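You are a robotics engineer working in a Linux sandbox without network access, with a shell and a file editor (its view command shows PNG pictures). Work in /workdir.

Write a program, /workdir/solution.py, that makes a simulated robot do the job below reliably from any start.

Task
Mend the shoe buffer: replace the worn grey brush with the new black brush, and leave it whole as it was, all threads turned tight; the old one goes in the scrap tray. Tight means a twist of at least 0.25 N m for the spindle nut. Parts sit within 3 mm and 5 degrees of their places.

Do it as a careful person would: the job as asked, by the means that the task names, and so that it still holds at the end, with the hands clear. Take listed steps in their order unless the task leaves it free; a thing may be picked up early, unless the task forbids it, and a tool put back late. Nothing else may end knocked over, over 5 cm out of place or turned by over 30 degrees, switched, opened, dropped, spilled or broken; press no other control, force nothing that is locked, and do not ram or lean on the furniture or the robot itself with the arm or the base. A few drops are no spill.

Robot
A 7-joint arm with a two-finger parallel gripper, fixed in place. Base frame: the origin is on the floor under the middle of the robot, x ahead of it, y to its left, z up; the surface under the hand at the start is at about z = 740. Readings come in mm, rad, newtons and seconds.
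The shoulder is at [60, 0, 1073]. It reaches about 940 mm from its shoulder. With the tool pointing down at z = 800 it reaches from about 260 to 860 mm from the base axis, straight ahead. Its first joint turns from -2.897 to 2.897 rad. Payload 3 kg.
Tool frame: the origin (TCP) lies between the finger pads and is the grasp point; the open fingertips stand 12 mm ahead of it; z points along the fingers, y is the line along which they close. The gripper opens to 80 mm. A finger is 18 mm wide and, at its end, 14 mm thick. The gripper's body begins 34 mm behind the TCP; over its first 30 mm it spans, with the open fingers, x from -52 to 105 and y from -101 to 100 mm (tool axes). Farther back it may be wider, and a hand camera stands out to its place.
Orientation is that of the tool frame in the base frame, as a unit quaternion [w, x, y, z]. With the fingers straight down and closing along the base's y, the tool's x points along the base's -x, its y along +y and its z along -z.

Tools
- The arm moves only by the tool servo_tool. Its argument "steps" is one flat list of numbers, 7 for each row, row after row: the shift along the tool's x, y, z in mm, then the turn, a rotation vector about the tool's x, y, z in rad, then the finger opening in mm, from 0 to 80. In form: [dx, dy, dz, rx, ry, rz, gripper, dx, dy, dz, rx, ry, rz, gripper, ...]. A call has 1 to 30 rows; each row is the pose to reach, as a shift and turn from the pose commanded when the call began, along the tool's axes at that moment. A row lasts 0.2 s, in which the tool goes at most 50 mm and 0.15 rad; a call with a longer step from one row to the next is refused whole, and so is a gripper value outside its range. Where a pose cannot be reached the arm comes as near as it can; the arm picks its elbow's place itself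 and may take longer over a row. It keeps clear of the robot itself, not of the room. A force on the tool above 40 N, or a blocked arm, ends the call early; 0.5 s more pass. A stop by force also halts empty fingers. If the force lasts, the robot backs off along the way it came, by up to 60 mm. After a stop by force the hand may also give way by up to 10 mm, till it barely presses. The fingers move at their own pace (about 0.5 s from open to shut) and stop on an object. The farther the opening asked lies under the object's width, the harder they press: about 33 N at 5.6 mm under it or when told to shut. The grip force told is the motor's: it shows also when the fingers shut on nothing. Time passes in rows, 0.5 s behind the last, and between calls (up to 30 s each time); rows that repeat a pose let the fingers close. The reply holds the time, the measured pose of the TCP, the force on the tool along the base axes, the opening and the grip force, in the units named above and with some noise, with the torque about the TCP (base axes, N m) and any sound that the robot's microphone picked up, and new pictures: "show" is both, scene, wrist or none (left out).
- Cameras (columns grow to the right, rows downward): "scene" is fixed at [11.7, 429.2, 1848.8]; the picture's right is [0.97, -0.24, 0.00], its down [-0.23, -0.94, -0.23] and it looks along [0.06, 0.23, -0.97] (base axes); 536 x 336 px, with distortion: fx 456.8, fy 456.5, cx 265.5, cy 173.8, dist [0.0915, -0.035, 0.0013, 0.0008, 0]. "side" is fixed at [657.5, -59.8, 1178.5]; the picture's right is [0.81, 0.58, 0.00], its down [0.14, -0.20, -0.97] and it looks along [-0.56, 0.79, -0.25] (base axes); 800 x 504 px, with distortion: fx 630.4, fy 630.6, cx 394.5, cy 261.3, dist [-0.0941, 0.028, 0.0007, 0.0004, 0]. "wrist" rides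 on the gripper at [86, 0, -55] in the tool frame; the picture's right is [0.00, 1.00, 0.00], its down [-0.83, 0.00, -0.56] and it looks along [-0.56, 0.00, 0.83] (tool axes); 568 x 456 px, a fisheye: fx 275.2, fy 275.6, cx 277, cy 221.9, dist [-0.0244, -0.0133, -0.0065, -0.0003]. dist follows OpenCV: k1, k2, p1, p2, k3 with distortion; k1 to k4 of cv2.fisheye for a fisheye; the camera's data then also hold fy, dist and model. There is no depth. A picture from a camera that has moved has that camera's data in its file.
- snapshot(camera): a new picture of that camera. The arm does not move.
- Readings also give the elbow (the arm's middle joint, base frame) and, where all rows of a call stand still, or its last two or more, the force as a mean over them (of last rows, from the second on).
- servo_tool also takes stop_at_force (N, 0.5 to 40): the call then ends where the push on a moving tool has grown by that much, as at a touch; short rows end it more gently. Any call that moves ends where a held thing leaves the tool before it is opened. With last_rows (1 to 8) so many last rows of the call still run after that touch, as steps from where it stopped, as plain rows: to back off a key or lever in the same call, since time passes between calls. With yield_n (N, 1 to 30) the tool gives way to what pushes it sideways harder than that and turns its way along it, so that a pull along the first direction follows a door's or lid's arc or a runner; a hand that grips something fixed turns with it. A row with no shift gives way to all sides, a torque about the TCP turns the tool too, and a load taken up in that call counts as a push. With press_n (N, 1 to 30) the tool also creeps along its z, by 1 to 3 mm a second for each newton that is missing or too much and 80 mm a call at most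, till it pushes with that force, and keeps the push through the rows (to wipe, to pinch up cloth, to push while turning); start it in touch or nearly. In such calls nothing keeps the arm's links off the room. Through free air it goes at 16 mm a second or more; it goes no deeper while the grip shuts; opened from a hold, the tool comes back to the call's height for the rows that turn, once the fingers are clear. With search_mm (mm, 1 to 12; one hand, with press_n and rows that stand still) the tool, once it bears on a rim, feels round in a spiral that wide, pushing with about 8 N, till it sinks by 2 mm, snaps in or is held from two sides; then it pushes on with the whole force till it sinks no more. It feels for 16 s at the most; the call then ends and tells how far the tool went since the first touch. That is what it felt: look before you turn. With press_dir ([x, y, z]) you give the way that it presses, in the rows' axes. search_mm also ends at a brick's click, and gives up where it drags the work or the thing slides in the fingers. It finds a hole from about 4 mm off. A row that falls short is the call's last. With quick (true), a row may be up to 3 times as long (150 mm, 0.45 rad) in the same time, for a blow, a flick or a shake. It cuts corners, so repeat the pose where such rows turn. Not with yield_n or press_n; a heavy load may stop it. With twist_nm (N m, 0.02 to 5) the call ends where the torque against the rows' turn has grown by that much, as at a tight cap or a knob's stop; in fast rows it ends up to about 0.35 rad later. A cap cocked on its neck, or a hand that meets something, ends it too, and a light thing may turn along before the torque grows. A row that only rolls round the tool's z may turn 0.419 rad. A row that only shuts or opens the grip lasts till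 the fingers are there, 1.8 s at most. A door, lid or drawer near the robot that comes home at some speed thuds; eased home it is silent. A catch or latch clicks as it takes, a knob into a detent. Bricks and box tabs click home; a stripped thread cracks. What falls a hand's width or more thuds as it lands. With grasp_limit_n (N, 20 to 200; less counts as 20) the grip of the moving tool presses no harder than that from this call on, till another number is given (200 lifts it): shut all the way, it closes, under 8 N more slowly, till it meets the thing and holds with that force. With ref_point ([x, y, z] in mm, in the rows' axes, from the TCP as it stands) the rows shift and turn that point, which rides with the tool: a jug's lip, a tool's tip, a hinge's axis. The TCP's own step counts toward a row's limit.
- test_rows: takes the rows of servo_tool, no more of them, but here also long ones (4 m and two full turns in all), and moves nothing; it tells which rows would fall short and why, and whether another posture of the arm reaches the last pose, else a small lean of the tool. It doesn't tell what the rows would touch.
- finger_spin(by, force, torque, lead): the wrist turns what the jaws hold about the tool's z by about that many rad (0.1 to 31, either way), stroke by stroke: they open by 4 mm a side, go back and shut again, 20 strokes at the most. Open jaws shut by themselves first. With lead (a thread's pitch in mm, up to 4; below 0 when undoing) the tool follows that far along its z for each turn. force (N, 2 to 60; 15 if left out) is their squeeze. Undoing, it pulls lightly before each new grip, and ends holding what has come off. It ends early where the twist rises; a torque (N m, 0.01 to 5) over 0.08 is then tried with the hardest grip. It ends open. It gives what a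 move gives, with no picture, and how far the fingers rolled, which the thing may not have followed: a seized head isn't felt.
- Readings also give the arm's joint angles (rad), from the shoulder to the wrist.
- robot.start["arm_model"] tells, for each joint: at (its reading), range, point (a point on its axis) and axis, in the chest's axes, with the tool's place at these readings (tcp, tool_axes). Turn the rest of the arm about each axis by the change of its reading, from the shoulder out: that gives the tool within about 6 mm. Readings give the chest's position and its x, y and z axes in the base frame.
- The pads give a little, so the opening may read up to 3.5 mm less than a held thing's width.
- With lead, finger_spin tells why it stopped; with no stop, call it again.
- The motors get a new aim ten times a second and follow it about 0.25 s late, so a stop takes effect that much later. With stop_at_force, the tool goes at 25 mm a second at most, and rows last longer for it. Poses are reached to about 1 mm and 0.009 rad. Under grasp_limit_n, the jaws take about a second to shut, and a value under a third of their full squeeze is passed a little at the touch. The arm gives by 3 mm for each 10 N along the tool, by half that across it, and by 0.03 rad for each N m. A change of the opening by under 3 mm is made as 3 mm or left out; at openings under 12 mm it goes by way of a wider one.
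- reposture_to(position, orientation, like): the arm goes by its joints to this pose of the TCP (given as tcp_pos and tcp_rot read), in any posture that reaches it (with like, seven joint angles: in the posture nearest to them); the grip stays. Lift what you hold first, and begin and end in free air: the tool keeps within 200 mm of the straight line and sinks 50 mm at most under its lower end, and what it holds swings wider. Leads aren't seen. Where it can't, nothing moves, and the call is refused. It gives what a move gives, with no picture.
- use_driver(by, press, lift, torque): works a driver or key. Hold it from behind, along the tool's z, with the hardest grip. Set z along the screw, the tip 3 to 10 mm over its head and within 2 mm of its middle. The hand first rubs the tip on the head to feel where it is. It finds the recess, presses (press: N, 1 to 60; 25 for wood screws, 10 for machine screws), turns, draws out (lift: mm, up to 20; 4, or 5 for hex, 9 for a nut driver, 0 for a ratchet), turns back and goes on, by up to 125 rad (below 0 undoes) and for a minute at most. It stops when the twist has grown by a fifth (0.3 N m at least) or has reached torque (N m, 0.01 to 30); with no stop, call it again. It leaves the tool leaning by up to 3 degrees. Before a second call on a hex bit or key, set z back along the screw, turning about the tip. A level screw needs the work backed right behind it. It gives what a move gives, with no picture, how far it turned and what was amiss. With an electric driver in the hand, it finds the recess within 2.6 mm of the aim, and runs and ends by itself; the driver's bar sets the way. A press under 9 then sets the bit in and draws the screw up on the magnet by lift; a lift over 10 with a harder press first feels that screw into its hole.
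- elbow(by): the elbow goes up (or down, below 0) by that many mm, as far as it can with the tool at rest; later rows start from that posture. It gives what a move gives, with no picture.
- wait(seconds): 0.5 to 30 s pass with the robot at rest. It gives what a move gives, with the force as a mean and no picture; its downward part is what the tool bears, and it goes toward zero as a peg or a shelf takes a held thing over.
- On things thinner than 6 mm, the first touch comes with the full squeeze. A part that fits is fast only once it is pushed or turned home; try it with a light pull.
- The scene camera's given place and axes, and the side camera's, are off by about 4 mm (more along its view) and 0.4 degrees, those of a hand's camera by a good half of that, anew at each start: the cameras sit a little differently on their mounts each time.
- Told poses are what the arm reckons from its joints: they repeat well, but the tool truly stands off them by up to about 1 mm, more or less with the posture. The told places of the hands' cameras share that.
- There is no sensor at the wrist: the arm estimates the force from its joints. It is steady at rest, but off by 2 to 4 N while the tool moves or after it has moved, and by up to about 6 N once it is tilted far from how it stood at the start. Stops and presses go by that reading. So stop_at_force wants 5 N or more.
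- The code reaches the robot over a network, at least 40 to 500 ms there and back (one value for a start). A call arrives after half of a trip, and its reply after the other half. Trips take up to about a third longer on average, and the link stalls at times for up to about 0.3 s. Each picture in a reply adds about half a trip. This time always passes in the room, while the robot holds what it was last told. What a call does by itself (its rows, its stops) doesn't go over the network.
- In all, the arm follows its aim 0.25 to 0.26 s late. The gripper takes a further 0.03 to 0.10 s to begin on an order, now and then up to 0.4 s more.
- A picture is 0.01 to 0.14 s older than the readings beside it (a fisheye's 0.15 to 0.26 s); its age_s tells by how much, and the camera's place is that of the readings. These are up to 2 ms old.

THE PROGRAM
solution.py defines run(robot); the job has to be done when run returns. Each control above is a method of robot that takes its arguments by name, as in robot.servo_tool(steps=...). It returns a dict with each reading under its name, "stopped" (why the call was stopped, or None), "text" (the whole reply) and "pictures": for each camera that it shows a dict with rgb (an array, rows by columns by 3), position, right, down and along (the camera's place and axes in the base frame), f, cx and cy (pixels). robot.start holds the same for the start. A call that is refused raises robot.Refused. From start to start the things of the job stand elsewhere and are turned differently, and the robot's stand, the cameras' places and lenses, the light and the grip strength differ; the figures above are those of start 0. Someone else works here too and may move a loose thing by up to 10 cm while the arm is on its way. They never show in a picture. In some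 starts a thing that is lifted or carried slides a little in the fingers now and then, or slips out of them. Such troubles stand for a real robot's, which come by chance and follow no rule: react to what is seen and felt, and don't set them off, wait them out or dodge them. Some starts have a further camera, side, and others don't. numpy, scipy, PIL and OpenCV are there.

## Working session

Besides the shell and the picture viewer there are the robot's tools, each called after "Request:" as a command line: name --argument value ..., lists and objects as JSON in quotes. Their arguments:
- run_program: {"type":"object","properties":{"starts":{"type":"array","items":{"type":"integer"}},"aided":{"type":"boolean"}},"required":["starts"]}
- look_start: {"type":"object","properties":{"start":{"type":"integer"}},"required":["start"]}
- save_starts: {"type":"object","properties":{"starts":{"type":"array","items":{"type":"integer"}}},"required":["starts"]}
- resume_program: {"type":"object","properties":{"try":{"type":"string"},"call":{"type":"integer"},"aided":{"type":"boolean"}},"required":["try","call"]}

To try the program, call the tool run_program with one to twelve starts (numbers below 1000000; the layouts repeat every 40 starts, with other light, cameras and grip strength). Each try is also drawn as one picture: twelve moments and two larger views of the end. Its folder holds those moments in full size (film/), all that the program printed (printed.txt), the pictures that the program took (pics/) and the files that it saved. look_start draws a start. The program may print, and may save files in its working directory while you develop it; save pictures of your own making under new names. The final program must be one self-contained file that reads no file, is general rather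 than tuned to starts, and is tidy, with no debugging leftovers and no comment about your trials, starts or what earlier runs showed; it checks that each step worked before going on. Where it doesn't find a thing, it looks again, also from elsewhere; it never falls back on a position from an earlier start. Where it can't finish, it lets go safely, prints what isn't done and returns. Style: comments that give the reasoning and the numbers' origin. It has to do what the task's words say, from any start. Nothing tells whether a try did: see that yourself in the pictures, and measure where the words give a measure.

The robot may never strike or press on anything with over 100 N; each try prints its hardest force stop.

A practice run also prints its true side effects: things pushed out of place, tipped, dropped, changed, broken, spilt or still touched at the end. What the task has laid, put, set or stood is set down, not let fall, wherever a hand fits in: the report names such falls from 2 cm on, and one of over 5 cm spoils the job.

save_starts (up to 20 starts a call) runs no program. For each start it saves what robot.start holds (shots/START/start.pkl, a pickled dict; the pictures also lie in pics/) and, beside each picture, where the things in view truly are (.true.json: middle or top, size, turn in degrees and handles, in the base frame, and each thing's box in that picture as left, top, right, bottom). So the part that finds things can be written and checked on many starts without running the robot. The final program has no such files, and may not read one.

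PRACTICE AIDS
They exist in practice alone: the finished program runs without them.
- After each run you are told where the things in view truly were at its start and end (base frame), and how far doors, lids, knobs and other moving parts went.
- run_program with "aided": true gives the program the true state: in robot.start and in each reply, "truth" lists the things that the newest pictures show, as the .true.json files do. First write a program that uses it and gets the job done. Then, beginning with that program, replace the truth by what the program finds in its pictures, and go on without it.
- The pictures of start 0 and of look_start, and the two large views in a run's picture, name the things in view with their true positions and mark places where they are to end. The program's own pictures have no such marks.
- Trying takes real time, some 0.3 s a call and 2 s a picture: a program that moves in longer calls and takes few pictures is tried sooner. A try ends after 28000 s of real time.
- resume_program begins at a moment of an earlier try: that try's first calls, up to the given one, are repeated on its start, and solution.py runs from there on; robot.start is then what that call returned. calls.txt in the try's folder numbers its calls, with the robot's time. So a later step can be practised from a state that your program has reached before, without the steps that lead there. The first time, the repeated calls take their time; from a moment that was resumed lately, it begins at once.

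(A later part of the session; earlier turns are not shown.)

```bash
cd /workdir; cut -c1-175 runs/056_start3006/printed.txt | head -9; echo; cut -c1-175 runs/057_start3012/printed.txt | head -8; python - <<'E'
import cv2,glob,numpy as np
ims=[]
for d in ('056_start3006','057_start3012'):
    fs=sorted(glob.glob(f'runs/{d}/pics/*_wrist.png'))
    for f in (fs[1],fs[-1]):
        ims.append(cv2.resize(cv2.imread(f)[150:420,130:430],(600,540),interpolation=cv2.INTER_CUBIC))
cv2.imwrite('/tmp/m.png',np.vstack([np.hstack(ims[:2]),np.hstack(ims[2:])]))
E
```

```text
start S [638.8, 231.2, 911.2] az 135.1 lean 0.1 F [-3.4, -2.1, 8.0] M [0.1, -0.02, -0.18] w 36.3 plate [640.0, 230.0, 891.0] y-90 t0 e nut [640.0, 230.0, 905.0] y-58 t0
look - [638.8, 231.2, 911.2] az 135.3 lean 0.1 F [-6.7, -3.0, 15.5] M [0.02, 0.18, -0.1] w 36.3 plate [640.0, 230.0, 891.0] y-90 t0 e nut [640.0, 230.0, 905.0] y-58 t0
0.5 S [638.8, 231.2, 911.2] az 135.2 lean 0.0 F [-0.2, -0.7, -0.2] M [0.38, -0.43, 0.07] w 36.3 plate [640.0, 230.0, 891.0] y-90 t0 e nut [640.0, 230.0, 905.0] y-58 t0
0.5 S [638.7, 231.2, 911.2] az 135.1 lean 0.0 F [-4.7, -1.7, 7.9] M [0.04, -0.05, -0.06] w 36.3 plate [640.0, 230.0, 891.0] y-90 t0 e nut [640.0, 230.0, 905.0] y-58 t0
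0.5 S [638.7, 231.3, 911.2] az 135.0 lean 0.0 F [-0.3, -0.1, 0.0] M [0.28, -0.3, 0.09] w 36.3 plate [640.0, 230.0, 891.0] y-90 t0 e nut [640.0, 230.0, 905.0] y-58 t0
0.6 S [638.7, 231.3, 911.2] az 135.0 lean 0.1 F [-4.2, -0.4, 8.7] M [-0.28, 0.27, -0.04] w 36.3 plate [640.0, 230.0, 891.0] y-90 t0 e nut [640.0, 230.0, 905.0] y-58 t0
0.7 S [638.7, 231.3, 911.2] az 134.8 lean 0.1 F [-3.6, -0.7, 8.8] M [-0.17, 0.31, -0.06] w 36.3 plate [640.0, 230.0, 891.0] y-90 t0 e nut [640.0, 230.0, 905.0] y-58 t0
0.85 - [638.6, 232.0, 911.2] az 127.2 lean 0.1 F [0.7, 2.1, -1.6] M [0.06, -0.17, 0.58] w 37.0 plate [640.0, 230.0, 891.0] y-90 t0 e nut [640.0, 230.0, 905.0] y-59 t0
1.0 - [639.1, 231.7, 911.3] az 118.2 lean 0.1 F [3.4, 2.7, -1.2] M [0.01, 0.21, 0.5] w 37.2 plate [640.0, 230.0, 891.0] y-90 t0 e nut [640.0, 230.0, 905.0] y-59 t0

start S [638.6, 380.2, 911.3] az 170.2 lean 0.3 F [-0.2, -1.1, 6.9] M [-0.49, 0.16, -0.11] w 36.3 plate [640.0, 380.0, 891.0] y-90 t0 e nut [640.0, 380.0, 905.0] y-53 t0
look - [638.6, 380.2, 911.3] az 170.4 lean 0.3 F [1.2, -1.6, 2.5] M [0.44, -0.06, 0.04] w 36.3 plate [640.0, 380.0, 891.0] y-90 t0 e nut [640.0, 380.0, 905.0] y-53 t0
0.5 S [638.6, 380.2, 911.3] az 169.9 lean 0.3 F [-2.1, -2.4, 9.8] M [-0.28, 0.15, -0.15] w 36.3 plate [640.0, 380.0, 891.0] y-90 t0 e nut [640.0, 380.0, 905.0] y-54 t0
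0.5 S [638.6, 380.2, 911.3] az 169.8 lean 0.4 F [5.0, 2.5, 1.7] M [-0.54, 0.38, 0.07] w 36.3 plate [640.0, 380.0, 891.0] y-90 t0 e nut [640.0, 380.0, 905.0] y-54 t0
0.5 S [638.6, 380.2, 911.2] az 169.7 lean 0.4 F [1.3, -0.7, 2.1] M [0.37, -0.15, -0.04] w 36.3 plate [640.0, 380.0, 891.0] y-90 t0 e nut [640.0, 380.0, 905.0] y-54 t0
0.6 - [638.7, 380.4, 911.0] az 161.2 lean 0.4 F [-0.6, -1.3, 2.8] M [-0.12, 0.07, 0.19] w 36.3 plate [640.0, 380.0, 891.0] y-90 t0 e nut [640.0, 380.0, 905.0] y-62 t0
0.7 - [638.8, 380.6, 911.0] az 152.6 lean 0.3 F [4.2, 2.3, 1.4] M [-0.21, 0.2, 0.16] w 36.3 plate [640.0, 380.0, 891.0] y-90 t0 e nut [640.0, 380.0, 905.0] y-71 t0
0.85 - [639.0, 380.9, 910.9] az 144.1 lean 0.4 F [-0.3, 1.0, 3.7] M [-0.1, 0.17, 0.19] w 36.3 plate [640.0, 380.0, 891.0] y-90 t0 e nut [640.0, 380.0, 905.0] y-79 t0
```

View /tmp/m.png

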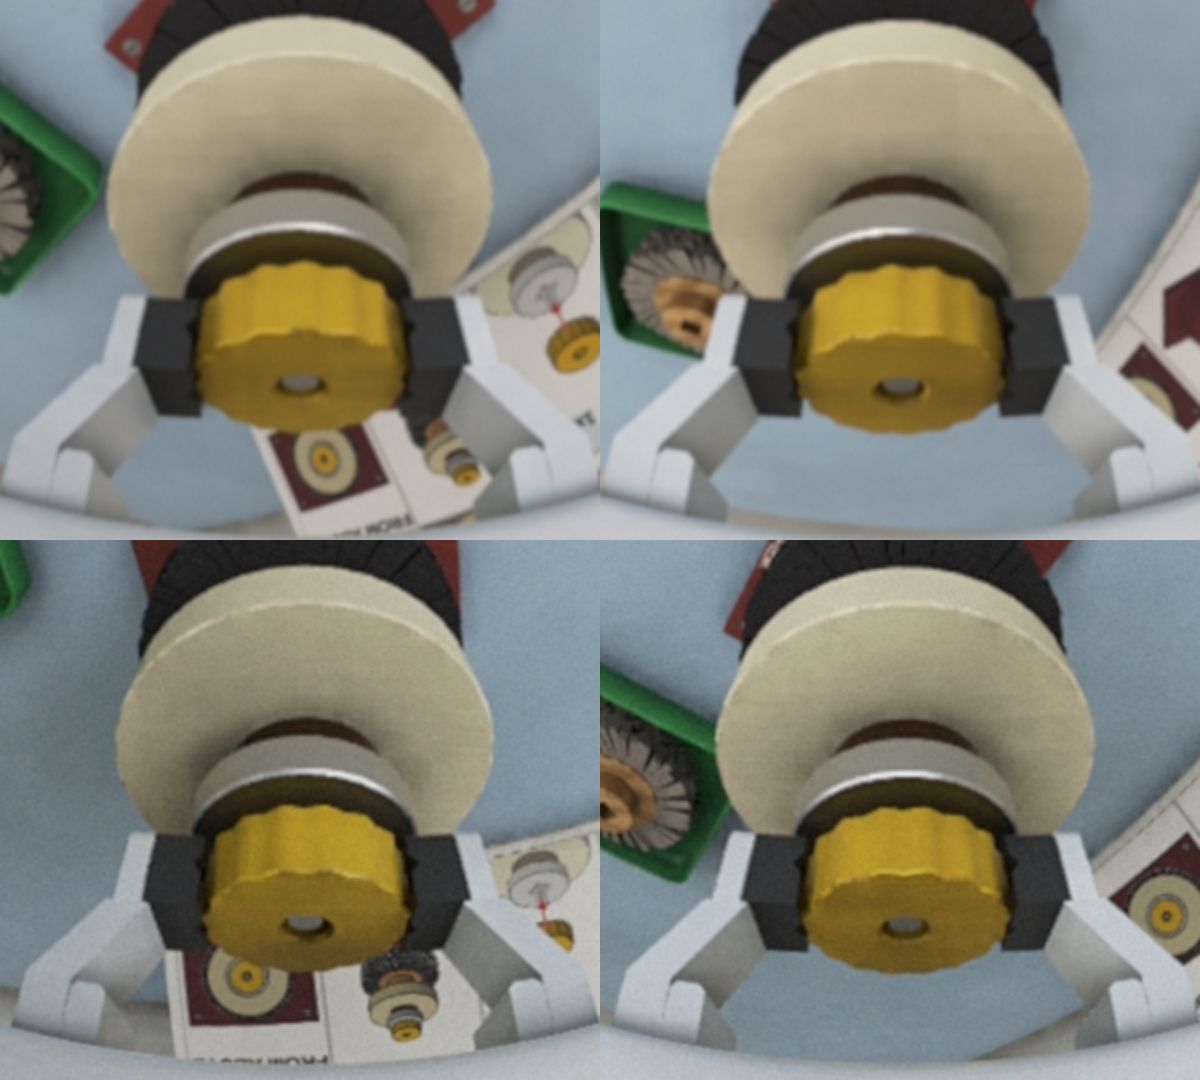

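```bash
cd /workdir; cat > dev/nutlib.py <<'E'
import numpy as np
L = [0.1, 0.15, 0.2, 0.25, 0.3, 0.4, 0.5, 0.6, 0.7, 0.85, 1.0, 1.3]
class N:
    def __init__(s, robot): s.robot = robot; s.y = None; s.rel = 0; s.r = robot.start
    def T(s, name='spindle nut'): return next(t for t in s.r['truth'] if t['name'] == name)
    def do(s, steps, **k):
        s.r = s.robot.servo_tool(steps=steps, **k)
        if 'show' in k:
            y = s.T()['yaw']
            if s.y is None: s.y = s.T('clamp plate')['yaw'] if s.zero is None else s.zero
            s.rel += (y - s.y + 180) % 360 - 180; s.y = y
        return s.r
    zero = None
    def hold(s, g, n=2, **k): return s.do([0, 0, 0, 0, 0, 0, g] * n, **k)
    def roll(s, by, g, n, **k): return s.do([v for i in [*range(1, n + 1), n] for v in (0, 0, 0, 0, 0, by * i / n, g)], **k)
    def az(s):
        w, x, y, z = s.r['tcp_rot']; return 2 * np.arctan2(y, x)
    def back(s, a0):
        s.hold(70, 4); d = (s.az() - a0 + np.pi) % (2 * np.pi) - np.pi; s.roll(d, 70, max(2, int(abs(d) / 0.3) + 1))
    def reach(s):
        c = s.T()['centre']
        s.r = s.robot.reposture_to(position=[c[0], c[1], 1000], orientation=[0, 0, 1, 0]); s.hold(70, show='wrist')
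        dz = s.r['tcp_pos'][2] - 910.5
        s.do([v for k in range(1, 21) for v in (0, 0, dz * k / 20, 0, 0, 0, 70)], stop_at_force=10); s.hold(70, show='wrist')
    def ladder(s, sign, first=0):
        out = f'[{s.rel:.0f}]'
        for limit in L[first:]:
            s.roll(sign * 0.25, 0, 10, twist_nm=limit, show='wrist'); out += f" {limit}{'S' if s.r['stopped'] else 'p'}({s.rel:.0f})"
            if not s.r['stopped']: break
        return out
E
cat dev/nutlib.py - > solution.py <<'E'
def run(robot):
    n = N(robot); n.reach(); a0 = n.az(); print(n.T())
    for cycle in range(3):
        print('undo')
        for _ in range(12):
            n.hold(0, 5, grasp_limit_n=200, show='wrist'); print('  ', n.ladder(-1)); n.back(a0)
            if n.rel > 100: break
        print('redo'); stuck = 0
        for _ in range(20):
            n.hold(0, 5, show='wrist'); before = n.rel; print('  ', n.ladder(1)); n.back(a0)
            stuck = stuck + 1 if abs(n.rel - before) < 3 else 0
            if stuck >= 3: break
E
```

```text
(no output)
```

Request:
run_program --starts '[3006]' --aided true

```text
start 3006: the program ran to its end; ended at 968 s after 533 calls; force stops 1, the hardest at 54 N; side effects: none; picture: runs/058_start3006/film.png
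truly, at the start (base frame, mm): black brush middle [713.0, 110.0, 759.0], turned 74.0 degrees; polishing disc middle [640.0, 230.0, 871.0], turned -90.0 degrees; clamp plate middle [640.0, 230.0, 891.0], turned -90.0 degrees; spindle nut middle [640.0, 230.0, 905.0], turned -90.0 degrees; worn grey brush middle [640.0, 230.0, 821.0], turned -90.0 degrees; scrap top [565.0, 40.0, 744.0], turned -90.0 degrees; scrap tray middle [565.0, 40.0, 752.0], turned -90.0 degrees
truly, at the end (base frame, mm): black brush middle [713.0, 110.0, 759.0], turned 74.0 degrees; polishing disc middle [640.0, 230.0, 871.0], turned -90.0 degrees; clamp plate middle [640.0, 230.0, 891.0], turned -92.0 degrees; spindle nut middle [640.0, 230.0, 905.0], turned -158.0 degrees; worn grey brush middle [640.0, 230.0, 821.0], turned -90.0 degrees; scrap top [565.0, 40.0, 744.0], turned -90.0 degrees; shoe buffer leaflet middle [926.0, 184.0, 873.0], turned -87.0 degrees; scrap tray middle [565.0, 40.0, 752.0], turned -90.0 degrees
[-86] 0.1S(-86) 0.15S(-85) 0.2S(-85) 0.25S(-85) 0.3S(-85) 0.4S(-84) 0.5S(-84) 0.6p(-83)
   [-83] 0.1S(-83) 0.15S(-82) 0.2S(-82) 0.25S(-82) 0.3S(-82) 0.4S(-81) 0.5S(-80) 0.6p(-79)
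   [-79] 0.1S(-79) 0.15S(-79) 0.2S(-79) 0.25S(-79) 0.3S(-78) 0.4S(-78) 0.5S(-78) 0.6S(-78) 0.7S(-78) 0.85S(-78) 1.0p(-77)
   [-77] 0.1S(-76) 0.15S(-76) 0.2S(-76) 0.25S(-76) 0.3S(-73) 0.4p(-59)
   [-59] 0.1S(-51) 0.15S(-51) 0.2S(-51) 0.25S(-51) 0.3S(-52) 0.4S(-51) 0.5S(-51) 0.6S(-50) 0.7S(-50) 0.85p(-36)
   [-36] 0.1S(-33) 0.15S(-29) 0.2S(-21) 0.25p(-7)
   [-7] 0.1S(-3) 0.15p(11)
   [11] 0.1p(26)
redo
   [26] 0.1S(22) 0.15p(8)
   [8] 0.1S(8) 0.15S(3) 0.2S(3) 0.25p(-8)
   [-8] 0.1p(-22)
   [-22] 0.1S(-23) 0.15S(-25) 0.2S(-27) 0.25S(-31) 0.3S(-34) 0.4S(-34) 0.5p(-48)
   [-48] 0.1S(-48) 0.15S(-48) 0.2p(-62)
   [-62] 0.1S(-62) 0.15S(-62) 0.2S(-62) 0.25S(-62) 0.3S(-62) 0.4S(-62) 0.5p(-63)
   [-63] 0.1S(-63) 0.15S(-64) 0.2S(-64) 0.25S(-65) 0.3S(-70) 0.4p(-84)
   [-84] 0.1S(-84) 0.15S(-84) 0.2S(-84) 0.25S(-84) 0.3S(-84) 0.4S(-84) 0.5S(-84) 0.6S(-84) 0.7S(-84) 0.85p(-84)
   [-85] 0.1S(-85) 0.15S(-84) 0.2S(-84) 0.25S(-84) 0.3S(-84) 0.4S(-84) 0.5S(-84) 0.6S(-84) 0.7S(-84) 0.85p(-84)
   [-84] 0.1S(-84) 0.15S(-84) 0.2S(-84) 0.25S(-84) 0.3S(-84) 0.4S(-84) 0.5S(-84) 0.6S(-84) 0.7S(-84) 0.85S(-84) 1.0p(-84)
undo
   [-84] 0.1S(-84) 0.15S(-84) 0.2S(-84) 0.25S(-84) 0.3S(-84) 0.4p(-83)
   [-83] 0.1S(-83) 0.15S(-83) 0.2S(-83) 0.25S(-83) 0.3S(-83) 0.4S(-83) 0.5S(-83) 0.6p(-82)
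   [-82] 0.1S(-82) 0.15S(-82) 0.2S(-82) 0.25S(-82) 0.3S(-82) 0.4S(-82) 0.5S(-82) 0.6S(-81) 0.7p(-81)
   [-81] 0.1S(-80) 0.15S(-80) 0.2S(-79) 0.25S(-79) 0.3S(-79) 0.4S(-79) 0.5S(-79) 0.6S(-79) 0.7p(-78)
   [-78] 0.1S(-78) 0.15S(-78) 0.2S(-78) 0.25S(-78) 0.3S(-78) 0.4S(-78) 0.5S(-78) 0.6S(-77) 0.7S(-77) 0.85p(-77)
   [-76] 0.1S(-76) 0.15S(-76) 0.2S(-76) 0.25S(-76) 0.3S(-76) 0.4S(-76) 0.5S(-76) 0.6S(-76) 0.7p(-75)
   [-75] 0.1S(-75) 0.15S(-75) 0.2S(-75) 0.25S(-75) 0.3S(-75) 0.4S(-75) 0.5S(-75) 0.6S(-75) 0.7p(-74)
   [-74] 0.1S(-73) 0.15S(-73) 0.2S(-73) 0.25S(-73) 0.3S(-73) 0.4S(-73) 0.5S(-73) 0.6p(-73)
   [-73] 0.1S(-73) 0.15S(-73) 0.2S(-73) 0.25S(-73) 0.3S(-72) 0.4S(-72) 0.5S(-72) 0.6S(-72) 0.7p(-72)
   [-72] 0.1S(-72) 0.15S(-72) 0.2S(-72) 0.25S(-72) 0.3S(-72) 0.4S(-72) 0.5S(-72) 0.6p(-71)
   [-71] 0.1S(-71) 0.15S(-71) 0.2S(-71) 0.25S(-71) 0.3S(-71) 0.4S(-71) 0.5S(-71) 0.6p(-71)
   [-71] 0.1S(-71) 0.15S(-71) 0.2S(-70) 0.25S(-70) 0.3p(-70)
redo
   [-70] 0.1p(-68)
   [-68] 0.1S(-68) 0.15S(-68) 0.2p(-68)
   [-68] 0.1S(-68) 0.15p(-68)
```

```bash
cd /workdir; cp candidate_043.py solution.py; cat runs/058*/printed.txt
```

```text
{'name': 'spindle nut', 'centre': [640.0, 230.0, 905.0], 'size': [38.0, 38.0, 18.0], 'yaw': -90.0, 'tilt': 0, 'foot_top_z': [896.0, 914.0]}
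undo
   [0] 0.1S(13) 0.15p(27)
   [27] 0.1S(35) 0.15p(49)
   [49] 0.1p(63)
   [62] 0.1S(66) 0.15p(80)
   [80] 0.1S(83) 0.15p(97)
   [97] 0.1p(111)
redo
   [111] 0.1S(106) 0.15p(91)
   [92] 0.1S(90) 0.15p(76)
   [76] 0.1S(70) 0.15S(57) 0.2p(43)
   [43] 0.1p(29)
   [29] 0.1S(27) 0.15S(20) 0.2p(6)
   [6] 0.1S(6) 0.15S(5) 0.2S(4) 0.25S(3) 0.3S(-4) 0.4S(-8) 0.5p(-23)
   [-23] 0.1S(-22) 0.15S(-22) 0.2S(-21) 0.25S(-22) 0.3S(-23) 0.4S(-27) 0.5p(-41)
   [-41] 0.1S(-46) 0.15p(-60)
   [-60] 0.1S(-60) 0.15S(-60) 0.2S(-60) 0.25S(-60) 0.3S(-60) 0.4S(-60) 0.5S(-60) 0.6S(-60) 0.7p(-74)
   [-74] 0.1S(-74) 0.15S(-74) 0.2S(-74) 0.25S(-74) 0.3S(-74) 0.4S(-74) 0.5S(-74) 0.6S(-74) 0.7S(-74) 0.85S(-74) 1.0p(-74)
   [-74] 0.1S(-74) 0.15S(-74) 0.2S(-74) 0.25S(-74) 0.3S(-74) 0.4S(-74) 0.5S(-74) 0.6S(-74) 0.7S(-74) 0.85p(-75)
   [-75] 0.1S(-75) 0.15S(-75) 0.2S(-75) 0.25S(-75) 0.3S(-75) 0.4S(-75) 0.5S(-75) 0.6S(-75) 0.7S(-75) 0.85S(-75) 1.0p(-90)
   [-90] 0.1S(-90) 0.15S(-90) 0.2S(-90) 0.25S(-90) 0.3S(-90) 0.4S(-89) 0.5S(-89) 0.6S(-89) 0.7S(-89) 0.85S(-90) 1.0p(-90)
   [-90] 0.1S(-90) 0.15S(-90) 0.2S(-90) 0.25S(-90) 0.3S(-90) 0.4S(-89) 0.5S(-89) 0.6S(-89) 0.7S(-89) 0.85S(-90) 1.0p(-90)
   [-90] 0.1S(-90) 0.15S(-90) 0.2S(-90) 0.25S(-90) 0.3S(-89) 0.4S(-89) 0.5S(-89) 0.6S(-89) 0.7S(-89) 0.85p(-90)
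undo
   [-90] 0.1S(-90) 0.15S(-90) 0.2S(-90) 0.25S(-89) 0.3S(-89) 0.4S(-89) 0.5S(-89) 0.6S(-89) 0.7S(-89) 0.85p(-88)
   [-88] 0.1S(-88) 0.15S(-88) 0.2S(-88) 0.25S(-88) 0.3S(-87) 0.4S(-87) 0.5p(-87)
   [-87] 0.1S(-87) 0.15S(-87) 0.2S(-87) 0.25S(-87) 0.3S(-87) 0.4p(-87)
   [-87] 0.1S(-86) 0.15S(-86) 0.2S(-86) 0.25S(-86) 0.3S(-86) 0.4S(-86) 0.5p(-86)
   [-86] 0.1S(-86) 0.15S(-85) 0.2S(-85) 0.25S(-85) 0.3S(-85) 0.4S(-84) 0.5S(-84) 0.6p(-83)
   [-83] 0.1S(-83) 0.15S(-82) 0.2S(-82) 0.25S(-82) 0.3S(-82) 0.4S(-81) 0.5S(-80) 0.6p(-79)
   [-79] 0.1S(-79) 0.15S(-79) 0.2S(-79) 0.25S(-79) 0.3S(-78) 0.4S(-78) 0.5S(-78) 0.6S(-78) 0.7S(-78) 0.85S(-78) 1.0p(-77)
   [-77] 0.1S(-76) 0.15S(-76) 0.2S(-76) 0.25S(-76) 0.3S(-73) 0.4p(-59)
   [-59] 0.1S(-51) 0.15S(-51) 0.2S(-51) 0.25S(-51) 0.3S(-52) 0.4S(-51) 0.5S(-51) 0.6S(-50) 0.7S(-50) 0.85p(-36)
   [-36] 0.1S(-33) 0.15S(-29) 0.2S(-21) 0.25p(-7)
   [-7] 0.1S(-3) 0.15p(11)
   [11] 0.1p(26)
redo
   [26] 0.1S(22) 0.15p(8)
   [8] 0.1S(8) 0.15S(3) 0.2S(3) 0.25p(-8)
   [-8] 0.1p(-22)
   [-22] 0.1S(-23) 0.15S(-25) 0.2S(-27) 0.25S(-31) 0.3S(-34) 0.4S(-34) 0.5p(-48)
   [-48] 0.1S(-48) 0.15S(-48) 0.2p(-62)
   [-62] 0.1S(-62) 0.15S(-62) 0.2S(-62) 0.25S(-62) 0.3S(-62) 0.4S(-62) 0.5p(-63)
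   [-63] 0.1S(-63) 0.15S(-64) 0.2S(-64) 0.25S(-65) 0.3S(-70) 0.4p(-84)
   [-84] 0.1S(-84) 0.15S(-84) 0.2S(-84) 0.25S(-84) 0.3S(-84) 0.4S(-84) 0.5S(-84) 0.6S(-84) 0.7S(-84) 0.85p(-84)
   [-85] 0.1S(-85) 0.15S(-84) 0.2S(-84) 0.25S(-84) 0.3S(-84) 0.4S(-84) 0.5S(-84) 0.6S(-84) 0.7S(-84) 0.85p(-84)
   [-84] 0.1S(-84) 0.15S(-84) 0.2S(-84) 0.25S(-84) 0.3S(-84) 0.4S(-84) 0.5S(-84) 0.6S(-84) 0.7S(-84) 0.85S(-84) 1.0p(-84)
undo
   [-84] 0.1S(-84) 0.15S(-84) 0.2S(-84) 0.25S(-84) 0.3S(-84) 0.4p(-83)
   [-83] 0.1S(-83) 0.15S(-83) 0.2S(-83) 0.25S(-83) 0.3S(-83) 0.4S(-83) 0.5S(-83) 0.6p(-82)
   [-82] 0.1S(-82) 0.15S(-82) 0.2S(-82) 0.25S(-82) 0.3S(-82) 0.4S(-82) 0.5S(-82) 0.6S(-81) 0.7p(-81)
   [-81] 0.1S(-80) 0.15S(-80) 0.2S(-79) 0.25S(-79) 0.3S(-79) 0.4S(-79) 0.5S(-79) 0.6S(-79) 0.7p(-78)
   [-78] 0.1S(-78) 0.15S(-78) 0.2S(-78) 0.25S(-78) 0.3S(-78) 0.4S(-78) 0.5S(-78) 0.6S(-77) 0.7S(-77) 0.85p(-77)
   [-76] 0.1S(-76) 0.15S(-76) 0.2S(-76) 0.25S(-76) 0.3S(-76) 0.4S(-76) 0.5S(-76) 0.6S(-76) 0.7p(-75)
   [-75] 0.1S(-75) 0.15S(-75) 0.2S(-75) 0.25S(-75) 0.3S(-75) 0.4S(-75) 0.5S(-75) 0.6S(-75) 0.7p(-74)
   [-74] 0.1S(-73) 0.15S(-73) 0.2S(-73) 0.25S(-73) 0.3S(-73) 0.4S(-73) 0.5S(-73) 0.6p(-73)
   [-73] 0.1S(-73) 0.15S(-73) 0.2S(-73) 0.25S(-73) 0.3S(-72) 0.4S(-72) 0.5S(-72) 0.6S(-72) 0.7p(-72)
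   [-72] 0.1S(-72) 0.15S(-72) 0.2S(-72) 0.25S(-72) 0.3S(-72) 0.4S(-72) 0.5S(-72) 0.6p(-71)
   [-71] 0.1S(-71) 0.15S(-71) 0.2S(-71) 0.25S(-71) 0.3S(-71) 0.4S(-71) 0.5S(-71) 0.6p(-71)
   [-71] 0.1S(-71) 0.15S(-71) 0.2S(-70) 0.25S(-70) 0.3p(-70)
redo
   [-70] 0.1p(-68)
   [-68] 0.1S(-68) 0.15S(-68) 0.2p(-68)
   [-68] 0.1S(-68) 0.15p(-68)
```

```bash
cd /workdir; ls; wc -l src/*.py; cat src/e_job.py
```

```text
__pycache__
candidate_033.py
candidate_043.py
dev
fallback_026.py
old
pics
runs
shots
solution.py
src
src_before_tidy
start0
view
  185 src/a_shapes.py
  191 src/b_vision.py
  242 src/c_things.py
  290 src/d_arm.py
  577 src/e_job.py
 1485 total
# ---------------------------------------------------------------- the job

TOUCH = 8.0         # N that count as a touch: the force reading drifts by up to 4 N on the move
MOVED = 130.0       # how far round its last place a thing is looked for: it may be moved by 100 mm
TIGHT = 0.5         # N m: twice what the task asks, since the torque reading drifts by some tenths of that


class Job:
    def __init__(self, robot):
        self.hand, self.arm = Hand(robot), Arm(robot.start)
        self.stack = make_stack()
        self.nut, self.spacer = self.stack[0], self.stack[-1]
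        self.worn, self.fresh = make_brush('worn grey brush', 'grey'), make_brush('black brush', 'black')
        self.parts = (*self.stack, self.worn, self.fresh)
        self.tray = make_tray()
        self.base = Thing('base', BASE, place='spindle')
        self.fixtures = []
        self.spots = None       # places on the bare table
        self.grip = None        # the held part's pose in the tool frame
        self.tight = False

    # ------------------------------------------------ getting about

    def obstacles(self, but=None):
        return [thing for thing in (*self.fixtures, self.base, self.tray, *self.parts)
                if thing is not but and thing.pose is not None and thing.place != 'hand']

    def cheapest(self, routes, part=None, grip=None, drawbacks=0):
        """The index of the best of these routes from the present pose, or None.

        part is the one that the hand goes for, or carries with the grip given.
        """
        balls = np.r_[FINGERS, BODY]
        if grip is not None:
            rim = apply(grip, loop((part.radius,), part.height)[0][::4])
            balls = np.r_[balls, np.c_[rim, np.zeros(len(rim))]]
        costs = drawbacks + self.arm.costs(self.hand.joints, [[self.hand.pose] + route for route in routes],
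                                           balls, self.obstacles(part))
        return costs.argmin() if np.isfinite(costs.min()) else None

    def go(self, *poses):
        """Takes the empty hand to the best of these poses in free air. Returns whether there was a way."""
        routes = [route for pose in poses for route in ways(self.hand.pose, pose, TRAVEL)]
        best = self.cheapest(routes)
        if best is not None:
            self.hand.travel(*routes[best])
        return best is not None

    def safe_height(self):
        """Where the hand and what it holds are over everything."""
        if not self.hand.held:
            return TRAVEL
        return max(TRAVEL, CARRY + self.hand.pose[2, 3] - self.hand.held.lowest(self.hand.pose @ self.grip))

    def rise(self):
        if not self.hand.held and self.hand.opening < OPEN:
            self.hand.open()
        if self.hand.pose[2, 3] < self.safe_height() - 3:
            self.hand.travel(at_height(self.hand.pose, self.safe_height()), step=12)

    def go_home(self, direction):
        """To a plain posture with the elbow up, in front of and over everything in that direction."""
        home, posture = home_pose(direction)
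        if self.hand.pose[2, 3] < home[2, 3] - 20:
            # A change of posture swings wide, so the hand first gets higher than the leaflet.
            level = hand_pose(home[:2, 3], home[2, 3], azimuth_of(self.hand.pose), tilt_of(self.hand.pose))
            with suppress(Setback):
                self.hand.travel(at_height(self.hand.pose, max(self.hand.pose[2, 3], TABLE + 250)), level)
        try:
            self.hand.reposture(home, posture)
        except Setback:
            if self.hand.pose[0, 3] > 0:
                raise
            self.round_the_mast()
            self.hand.reposture(home, posture)

    def round_the_mast(self):
        """Frees a forearm that is behind the camera mast: on under its head, and then over the robot's shoulder."""
        for _ in range(5):
            behind = SHOULDER + 480 * heading(bearing(self.hand.pose[:2, 3]) + 0.3)
            self.hand.travel(hand_pose(behind, TABLE + 400, azimuth_of(self.hand.pose) + 0.3))
            with suppress(Setback):
                return self.hand.reposture(*home_pose(-1.2, TABLE + 460))

    # ------------------------------------------------ looking

    def lookouts(self, direction):
        """Pictures of the whole table, from the wrist and from above, with the arm in different places."""
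        for turn in (0, -0.7, 0.7):
            self.go_home(direction + turn)
            yield self.hand.look()
            yield self.hand.look_from_above()

    def look(self):
        """A wrist picture; loose things that it shows in a new place are noted there."""
        picture = self.hand.look()
        for thing in self.obstacles():
            loose = thing.place == 'table' and thing.rings
            if loose and coverage(picture, 'table', thing.pose, thing.rings[-1]) > 0.25:
                pose = locate(picture, thing, thing.xy, MOVED)
                thing.pose = thing.pose if pose is None else pose
        return picture

    def look_at(self, xy):
        """A picture of that place from 300 mm above, with nothing in the way; None where the arm can't get there."""
        direction = bearing(xy)
        reach = np.clip(norm(xy - SHOULDER) - 100, 400, 700)
        pose = hand_pose(SHOULDER + reach * heading(direction), TABLE + 320, direction + np.pi)
        if not self.go(pose):
            self.go_home(direction)
            if not self.go(pose):
                return None
        return self.look()

    def find_buffer(self, scene):
        """A picture of the buffer from above, and its place to about 10 mm."""
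        for picture in chain([scene], self.lookouts(0.5)):
            for score, xy in sightings(picture, WHOLE_BUFFER, SHOULDER, 900, ground=None):
                if score < 0.35:
                    break
                self.go_home(bearing(xy))
                overview = self.look_at(xy)
                if overview:
                    score, xy = sightings(overview, WHOLE_BUFFER, xy, MOVED, ground=None)[0]
                    if score > 0.45:
                        return overview, xy
        raise Stuck('the buffer was not found')

    def survey(self, scene):
        """Measures the buffer and the wrist camera, and finds the leaflet, the free table and the loose things."""
        overview, xy = self.find_buffer(scene)
        away = bearing(xy)
        # The wrist can turn from a quarter turn one way to half a turn the other way of facing the robot.
        round_trip = [hand_pose(xy, TRAVEL, away + quarters * QUARTER) for quarters in (1, 2, 3, 4)]
        pictures = [overview]
        for pose in round_trip:
            self.hand.travel(pose)
            pictures.append(self.hand.look())
        buffer, self.hand.mount, share = calibrate(pictures, standing(xy, TABLE))
        if share < 0.74:
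            raise Setback('the buffer could not be measured')
        pictures = [scene] + [picture.remounted(self.hand.mount) for picture in pictures]
        if buffer[:2, 1] @ heading(away) < 0:
            buffer = buffer @ frame(turn=np.pi * UP)
        self.base.pose = buffer
        for part in (*self.stack, self.worn):
            part.pose, part.place = buffer @ frame(part.seat * UP), 'spindle'
        self.fixtures = [*ROBOT, locate_leaflet(pictures, buffer)]
        self.spots = bare_spots(pictures, self.base.xy)
        for thing in (self.fresh, self.tray):
            poses = (locate(picture, thing, self.base.xy, 450) for picture in pictures[1:])
            thing.pose = next((pose for pose in poses if pose is not None), None)
            thing.place = 'lost' if thing.pose is None else 'table'

    def likely_places(self, thing):
        """Where a lost thing may be: the nearby sightings of its colours, the places where it would not
        show against the table, and then the sightings all over the table."""
        def sighted(picture, centre, half):
            return [xy for score, xy in sightings(picture, thing, centre, half) if score > 0.45]

        if thing.pose is not None:
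            picture = self.look_at(thing.xy)
            if picture:
                yield from sighted(picture, thing.xy, 300)
            yield from (thing.xy, self.base.xy, self.tray.xy)
        for picture in self.lookouts(bearing(self.base.xy)):
            yield from sighted(picture, self.base.xy, 700)

    def search(self, thing):
        tried = []
        for xy in self.likely_places(thing):
            if all(norm(xy - other) > 30 for other in tried):
                tried.append(xy)
                if self.examine(thing, xy):
                    return
        raise Setback(f'the {thing.name} was not found')

    def examine(self, thing, xy):
        """Looks at a place from two sides. Returns whether the thing is there, however it lies."""
        def stands(short):
            # The camera is 86 mm to the side of the fingers, so a quarter turn moves it by 120 mm.
            return [hand_pose(xy + short * heading(azimuth), TRAVEL + 20, azimuth) for azimuth in ROUND
                    if all(norm(xy + (short + 86) * heading(azimuth) - other.pose[:2, 3]) > 112 for other in pictures)]

        pictures = []
        for _ in range(2):
            # Where an upright hand can't get over the place, it stops short of it.
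            if not any(self.go(*stands(short)) for short in (0, 100, 200)):
                return False
            pictures.append(self.look())
        if thing is self.tray:
            pose = locate(pictures[1], thing, xy, 60)
        else:
            pose = locate_astray(pictures, thing, xy, self.base.pose)
        if pose is None:
            return False
        thing.pose, thing.place = pose, 'astray'
        if norm(thing.middle(pose)[:2] - self.base.xy) < 8:
            thing.place = 'spindle'
        elif lean_of(pose) < 0.08 and pose[2, 3] < TABLE + 2.5:
            thing.place = 'table'
        elif thing is self.worn and in_tray(self.tray.pose, pose):
            thing.place = 'tray'
        return True

    def relocate(self, part):
        """Looks at a part that the hand is over, and notes its pose."""
        picture = self.look()
        if part.place == 'table':
            pose = locate(picture, part, part.xy, MOVED)
        elif part.place == 'spindle' and lean_of(part.pose) < 0.04:
            height = None if part is self.nut else (part.pose - self.base.pose)[2, 3]
            pose = locate_on_spindle(picture, part, self.base.pose, height)
        else:
            pose, share = fit([picture], part, part.pose, (1, 1, 1, 0.02, 0.02, 0.1))
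            pose = pose if share > 0.5 else None
        if pose is None:
            part.place = 'lost'
            raise Setback(f'the {part.name} is not where it was')
        part.pose = pose

    def measure_grip(self):
        """Sees how the held part lies in the fingers. Returns whether it could."""
        picture = self.look()
        pose = locate_held(picture, self.hand.held, self.hand.pose @ self.grip)
        if pose is not None:
            self.grip = inv(self.hand.pose) @ pose
        return pose is not None

    # ------------------------------------------------ taking

    def seats(self, part):
        """The poses that a part may have in its seat: four for a square hole, any for the nut."""
        turns = ROUND[::2] if part is self.nut else ROUND[::6]
        return self.base.pose @ frame(part.seat * UP, np.outer(turns, UP))

    def best_grip(self, part, grips, onward=False):
        """Of grips (azimuth, tilt, drawback): the best one's azimuth and tilt, and the route to it; or None.

        With onward, the arm must also have a way from there to the part's seat.
        """
        choices, grip = [], None
        for azimuth, tilt, drawback in grips:
            hold = grip_pose(part, azimuth, tilt)
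            height = max(TRAVEL, CARRY + hold[2, 3] - part.lowest(part.pose))
            sequels = [[]]
            if onward:
                grip = inv(hold) @ part.pose
                sequels = [way for seat in self.seats(part) for way in ways(hold, seat @ inv(grip), height)]
            choices += [(azimuth, tilt, route + sequel, drawback)
                        for route in ways(self.hand.pose, hold, height) for sequel in sequels]
        if not choices:
            return None
        *_, routes, drawbacks = zip(*choices)
        best = self.cheapest(routes, part, grip, np.array(drawbacks))
        return None if best is None else choices[best][:3]

    def plan_grip(self, part, goal):
        """The grip that serves the goal best, as best_grip gives it."""
        axis = part.pose[:3, 2]
        azimuths = ROUND + np.arctan2(axis[1], axis[0])
        if part.place == 'spindle' or (goal == 'spindle' and lean_of(part.pose) < 0.1):
            # A leaning hand has few ways to stand at the spindle, so its grip must suit one of them.
            plan = self.best_grip(part, grid(azimuths, [part.tilt], [0]), onward=goal == 'spindle' and part.tilt > 0)
            if plan or part.place == 'spindle':
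                return plan
        # Any other grip can still take the part to a better place, and should set it as upright as can be.
        grips = []
        for azimuth, tilt in grid(azimuths, TILTS):
            in_hand = axis @ hand_pose((0, 0), 0, azimuth, tilt)[:3, :3]
            # The pads must lie flat on its round side, and can get at a hub only from the hub's side.
            if abs(in_hand[1]) < 0.1 and (in_hand[2] < -0.5 or not part.ledge):
                righting = righting_tilt(in_hand)
                grips.append((azimuth, tilt, abs(tilt) + 20 * abs(righting - np.clip(righting, TILTS[0], TILTS[-1]))))
        return self.best_grip(part, grips)

    def approach(self, part, goal):
        """Brings the open hand round the part, unless the part turns out to be elsewhere."""
        plan = self.plan_grip(part, goal)
        if plan is None:
            self.go_home(bearing(part.xy))
            plan = self.plan_grip(part, goal)
        if plan is None:
            raise Stuck(f'the arm has no way to grip the {part.name}')
        azimuth, tilt, route = plan
        planned = part.pose
        self.hand.travel(*route[:3])
        self.relocate(part)
        if norm((part.pose - planned)[:3, 3]) > 15:
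            raise Setback(f'the {part.name} has been moved')
        self.close_in(part, azimuth, tilt)

    def close_in(self, part, azimuth, tilt):
        """Takes a last look from 45 mm above the grip and feels down to it."""
        expected = part.pose
        above = frame(45 * UP) @ grip_pose(part, azimuth, tilt)
        if self.hand.pose[2, 3] > above[2, 3] + 5:
            self.hand.settle(at_height(above, self.hand.pose[2, 3]), 1.5)
        self.hand.travel(above, step=15)
        self.relocate(part)
        if norm((part.pose - expected)[:2, 3]) > 8:
            raise Setback(f'the {part.name} has been moved')
        hold = grip_pose(part, azimuth, tilt)
        if self.hand.feel(hold, 3, TOUCH) and self.hand.pose[2, 3] > hold[2, 3] + 5:
            part.place = 'lost'
            raise Setback(f'the fingers met something over the {part.name}')
        self.hand.settle(hold, 1.0)

    def take(self, part, goal):
        self.approach(part, goal)
        if part is self.nut and part.place == 'spindle':
            self.unscrew()
        else:
            self.hand.shut(part.squeeze)
        if not GRIPS[0] < self.hand.width < GRIPS[1]:
            part.place = 'lost'
            raise Setback(f'the fingers shut to {self.hand.width} mm, which is not the {part.name}')
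        self.grip = inv(self.hand.pose) @ part.pose
        self.hand.held, part.place = part, 'hand'
        self.rise()

    def unscrew(self):
        """Turns the nut till it is off its thread and held. It has 6 turns, and a call makes 2 to 3."""
        self.tight = False
        for _ in range(7):
            grip = inv(self.hand.pose) @ self.nut.pose
            if 'come off' in self.hand.spin(by=-31, force=30, torque=1.5, lead=-PITCH):
                self.nut.pose = self.hand.pose @ grip
                self.hand.shut(self.nut.squeeze)
                return
            # A call leaves the hand a little off the axis and the wrist at its end, so the grip is planned anew.
            self.rise()
            self.approach(self.nut, 'table')
        raise Setback('the spindle nut does not come off')

    # ------------------------------------------------ putting

    def parking(self, part):
        """The free spots of the table for the part, the best first.

        The fingers need 45 mm beside it. A leaning hand is low for 100 mm round them, so that much is
        better left round the things that need one, and round the tray. A part that slips may roll, so
        short ways and the table's middle are better; the spacer rolls most easily and has the first choice.
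        """
        reach = norm(self.spots - SHOULDER, axis=1)
        free = (reach > 540) & (reach < 760) if part.tilt else (reach > 400) & (reach < 720)
        free &= bearing(self.spots.T) < 2.0     # farther round, the mast is in the arm's way
        edges = ConvexHull(self.spots).equations
        inland = -(self.spots @ edges[:, :2].T + edges[:, 2]).max(1)
        drawback = norm(self.spots - self.base.xy, axis=1) + 2 * np.maximum(150 - inland, 0)
        things = self.obstacles(part)
        if part is not self.spacer and self.spacer.place == self.worn.place == 'spindle':
            things += [replace(self.spacer, pose=standing(xy, TABLE)) for xy in self.parking(self.spacer)[:1]]
        for thing in things:
            gap = thing.distance(np.c_[self.spots, np.full(len(self.spots), TABLE + 2)]) - part.radius
            free &= gap > 45
            if part.tilt or thing.tilt or thing is self.tray:
                drawback += 3 * np.maximum(100 - gap, 0)
        return self.spots[free][np.argsort(drawback[free])]

    def carry(self, targets):
        """Carries the held part to right over the best of these poses. Returns that one's index, or None."""
        routes = [route for target in targets
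                  for route in ways(self.hand.pose, target @ inv(self.grip), self.safe_height())]
        best = self.cheapest(routes, self.hand.held, self.grip)
        if best is None:
            return None
        self.hand.travel(*routes[best][:3])
        return best // 2

    def lay(self, places, floor, azimuths):
        """Sets the held part down at the best of these places. Returns whether it could."""
        part = self.hand.held
        spots = np.array([standing(xy, floor, azimuth) for xy in places for azimuth in azimuths])
        targets = spots @ resting_pose(part, self.grip)
        best = self.carry(targets)
        if best is None:
            return False
        self.hand.travel(frame(45 * UP) @ targets[best] @ inv(self.grip), step=20)
        self.measure_grip()     # it may have slid on the way
        target = spots[best] @ resting_pose(part, self.grip)
        self.hand.feel(frame(-UP) @ target @ inv(self.grip), 3, TOUCH)
        if part.lowest(self.hand.pose @ self.grip) > floor + 7:
            self.spots = self.spots[norm(self.spots - target[:2, 3], axis=1) > 60]      # something is in the way
        else:
            self.hand.open()
            # One that could not be turned upright in one grip tips over from here, and must be looked for.
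            part.pose = standing(target[:2, 3], floor, yaw_of(target))
            part.place = 'table' if lean_of(target) < 0.3 else 'lost'
        self.rise()
        return not self.hand.held

    def park(self):
        """Sets the held part on the table and sees that it stands there."""
        part = self.hand.held
        spots = self.parking(part)
        if not any(self.lay(spots[first:first + 4], TABLE, ROUND[::2]) for first in range(0, len(spots), 4)):
            raise Setback(f'there is no way to put the {part.name} down')
        if part.place == 'table':
            self.relocate(part)

    def scrap(self):
        """Lays the held brush in the middle of the tray and sees that it lies there."""
        if self.lay([self.tray.xy], TABLE + TRAY_FLOOR, ROUND):
            picture = self.hand.look()
            tray = locate(picture, self.tray, self.tray.xy, MOVED)
            brush = locate(picture, self.worn, self.worn.xy, MOVED, TABLE + TRAY_FLOOR, None)
            if tray is not None and brush is not None and in_tray(tray, brush):
                self.tray.pose, self.worn.pose, self.worn.place = tray, brush, 'tray'
                return
            self.worn.place = 'lost'
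        self.tray.place = 'lost'        # it may have been moved while the brush hid it
        raise Setback('the worn brush did not get into the tray')

    def sits_well(self, part):
        """Whether the held part lies so that the hand's body will pass the spindle, and is still well held."""
        meant = inv(grip_pose(replace(part, pose=np.eye(4)), 0, part.tilt))
        slide = (part.middle(self.grip) - part.middle(meant)) @ meant[:3, :3]
        return norm(slide[:2]) < 3 and -7 < slide[2] < 3 and self.grip[:3, 2] @ meant[:3, 2] > np.cos(0.1)

    def slide_on(self, seat):
        """Lowers the held part from just over the stud. Returns whether it got down to the seat."""
        part, hold = self.hand.held, seat @ inv(self.grip)
        # The nut rests on the thread's start, about half way up the stud.
        end = STUD_TOP - 4 if part is self.nut else part.seat + 4

        def foot():
            return part.seat + (self.hand.pose - hold)[2, 3]

        line = frame((STUD_TOP + 4 - part.seat) * UP) @ hold
        self.hand.settle(line, 0.5)
        for _ in range(3):
            # Slowly past the stud's tip and the square's shoulder, where it may catch.
            for height, step in ((max(SQUARE_TOP - 6, part.seat), 2), (part.seat - 1, 3)):
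                lower = at_height(line, hold[2, 3] + height - part.seat)
                if foot() > height + 1 and self.hand.feel(lower, step, TOUCH):
                    break
            if foot() < end:
                return True
            caught = foot()
            self.hand.press_down(TOUCH, search_mm=3)
            if foot() > caught - 4:
                return False
            line = self.hand.pose
        return foot() < end

    def mount(self):
        """Puts the held part on the spindle. Returns whether its grip and the arm allowed that."""
        part = self.hand.held
        best = self.carry(self.seats(part)) if self.sits_well(part) else None
        if best is None:
            return False
        seat = self.seats(part)[best]
        # The hole takes 3 degrees either way; more than that is made up by trying to both sides.
        for twist in (0, 0, 0.04, -0.04):
            if not (self.measure_grip() and self.sits_well(part)):
                return False
            if self.slide_on(seat @ frame(turn=twist * UP)):
                break
            self.rise()
        else:
            return False
        part.pose, part.place = self.hand.pose @ self.grip if part is self.nut else seat, 'spindle'
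        if part is self.nut:
            self.run_down()
        else:
            self.hand.open()
        self.rise()
        self.relocate(part)
        return True

    def run_down(self):
        """Spins the nut down its thread till it meets resistance."""
        self.hand.held = None
        for _ in range(7):
            if 'torque asked for' in self.hand.spin(by=31, force=20, torque=TIGHT, lead=PITCH):
                return
            self.rise()
            self.approach(self.nut, 'spindle')
        raise Setback('the spindle nut does not go down its thread')

    def tighten(self):
        """Turns the nut on in slow strokes till it stands the torque, and sees that it lies on the plate.

        One torque stop is no proof, as a brief peak can end a stroke while the nut still runs free: it takes
        four in one grip. The strokes add up to two turns, which is the height that seated() allows for.
        """
        self.approach(self.nut, 'spindle')
        hold = self.hand.pose
        for _ in range(32):
            self.hand.shut(self.nut.squeeze)
            self.tight = all(self.hand.twist(by, TIGHT) for by in (0.4, 0.15, 0.15, 0.15))
            self.hand.open()
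            if self.tight:
                self.rise()
                return self.relocate(self.nut)
            self.hand.travel(hold)
        raise Setback('the spindle nut does not get tight')

    # ------------------------------------------------ the order of work

    def seated(self, part):
        return part.place == 'spindle' and abs((part.pose - self.base.pose)[2, 3] - part.seat) < 2.5

    def moves(self):
        """The moves that are still to be made, in their order: (part, goal)."""
        moves = []
        if self.worn.place == 'spindle':
            moves += [(part, 'table') for part in self.stack if part.place != 'table']
        if self.worn.place != 'tray':
            moves.append((self.worn, 'tray'))
        return moves + [(part, 'spindle') for part in dropwhile(self.seated, (self.fresh, *self.stack[::-1]))]

    def move(self, part, goal):
        self.take(part, goal)
        seen = self.measure_grip()
        if goal == 'table':
            self.park()
        elif seen and goal == 'tray':
            self.scrap()
        elif not (seen and self.mount()):
            raise Setback(f'the {part.name} needs another grip')

    def step(self, scene):
        """Does the next thing. Since it starts from where the parts are, it is also the way out of a setback."""
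        self.rise()
        lost = [thing for thing in (self.tray, *self.parts) if thing.place == 'lost']
        if self.spots is None:
            self.survey(scene)
        elif self.hand.held:
            self.park()
        elif lost:
            self.search(lost[0])
        elif self.moves():
            self.move(*self.moves()[0])
        else:
            self.tighten()

    def work(self, scene):
        setbacks, afresh = [], False
        while self.moves() or not self.tight:
            try:
                if afresh:
                    afresh = False
                    self.rise()
                    self.go_home(bearing(self.hand.pose[:2, 3]))
                self.step(scene)
            except Setback as setback:
                print(f'Setback: {setback}')
                afresh = str(setback) in setbacks[-2:]      # what fails twice is tried from another posture
                setbacks.append(str(setback))
                if len(setbacks) > 25 or setbacks.count(str(setback)) > 5:
                    raise Stuck('too much went wrong') from setback

    def withdraw(self):
        """Puts down what is still held, if need be right where the hand is, and takes the hand well clear."""
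        for last_try in (False, False, True):
            with suppress(Setback):
                if self.hand.held and last_try:
                    self.hand.feel(at_height(self.hand.pose, TABLE), 5, TOUCH)
                    self.hand.open()
                self.rise()
                if self.hand.held:
                    self.park()
                self.hand.travel(at_height(self.hand.pose, max(self.hand.pose[2, 3], TABLE + 280)))
                return


def run(robot):
    job = Job(robot)
    try:
        job.work(Picture(robot.start['pictures']['scene']))
        print('Done: the black brush is on, the nut is tight and the worn brush is in the tray.')
    except Stuck as reason:
        left = [f'{part.name} to the {goal}' for part, goal in job.moves()] + ['tightening the nut']
        print(f'Stopped, since {reason}. Not done: {", ".join(left)}.')
    job.withdraw()
```

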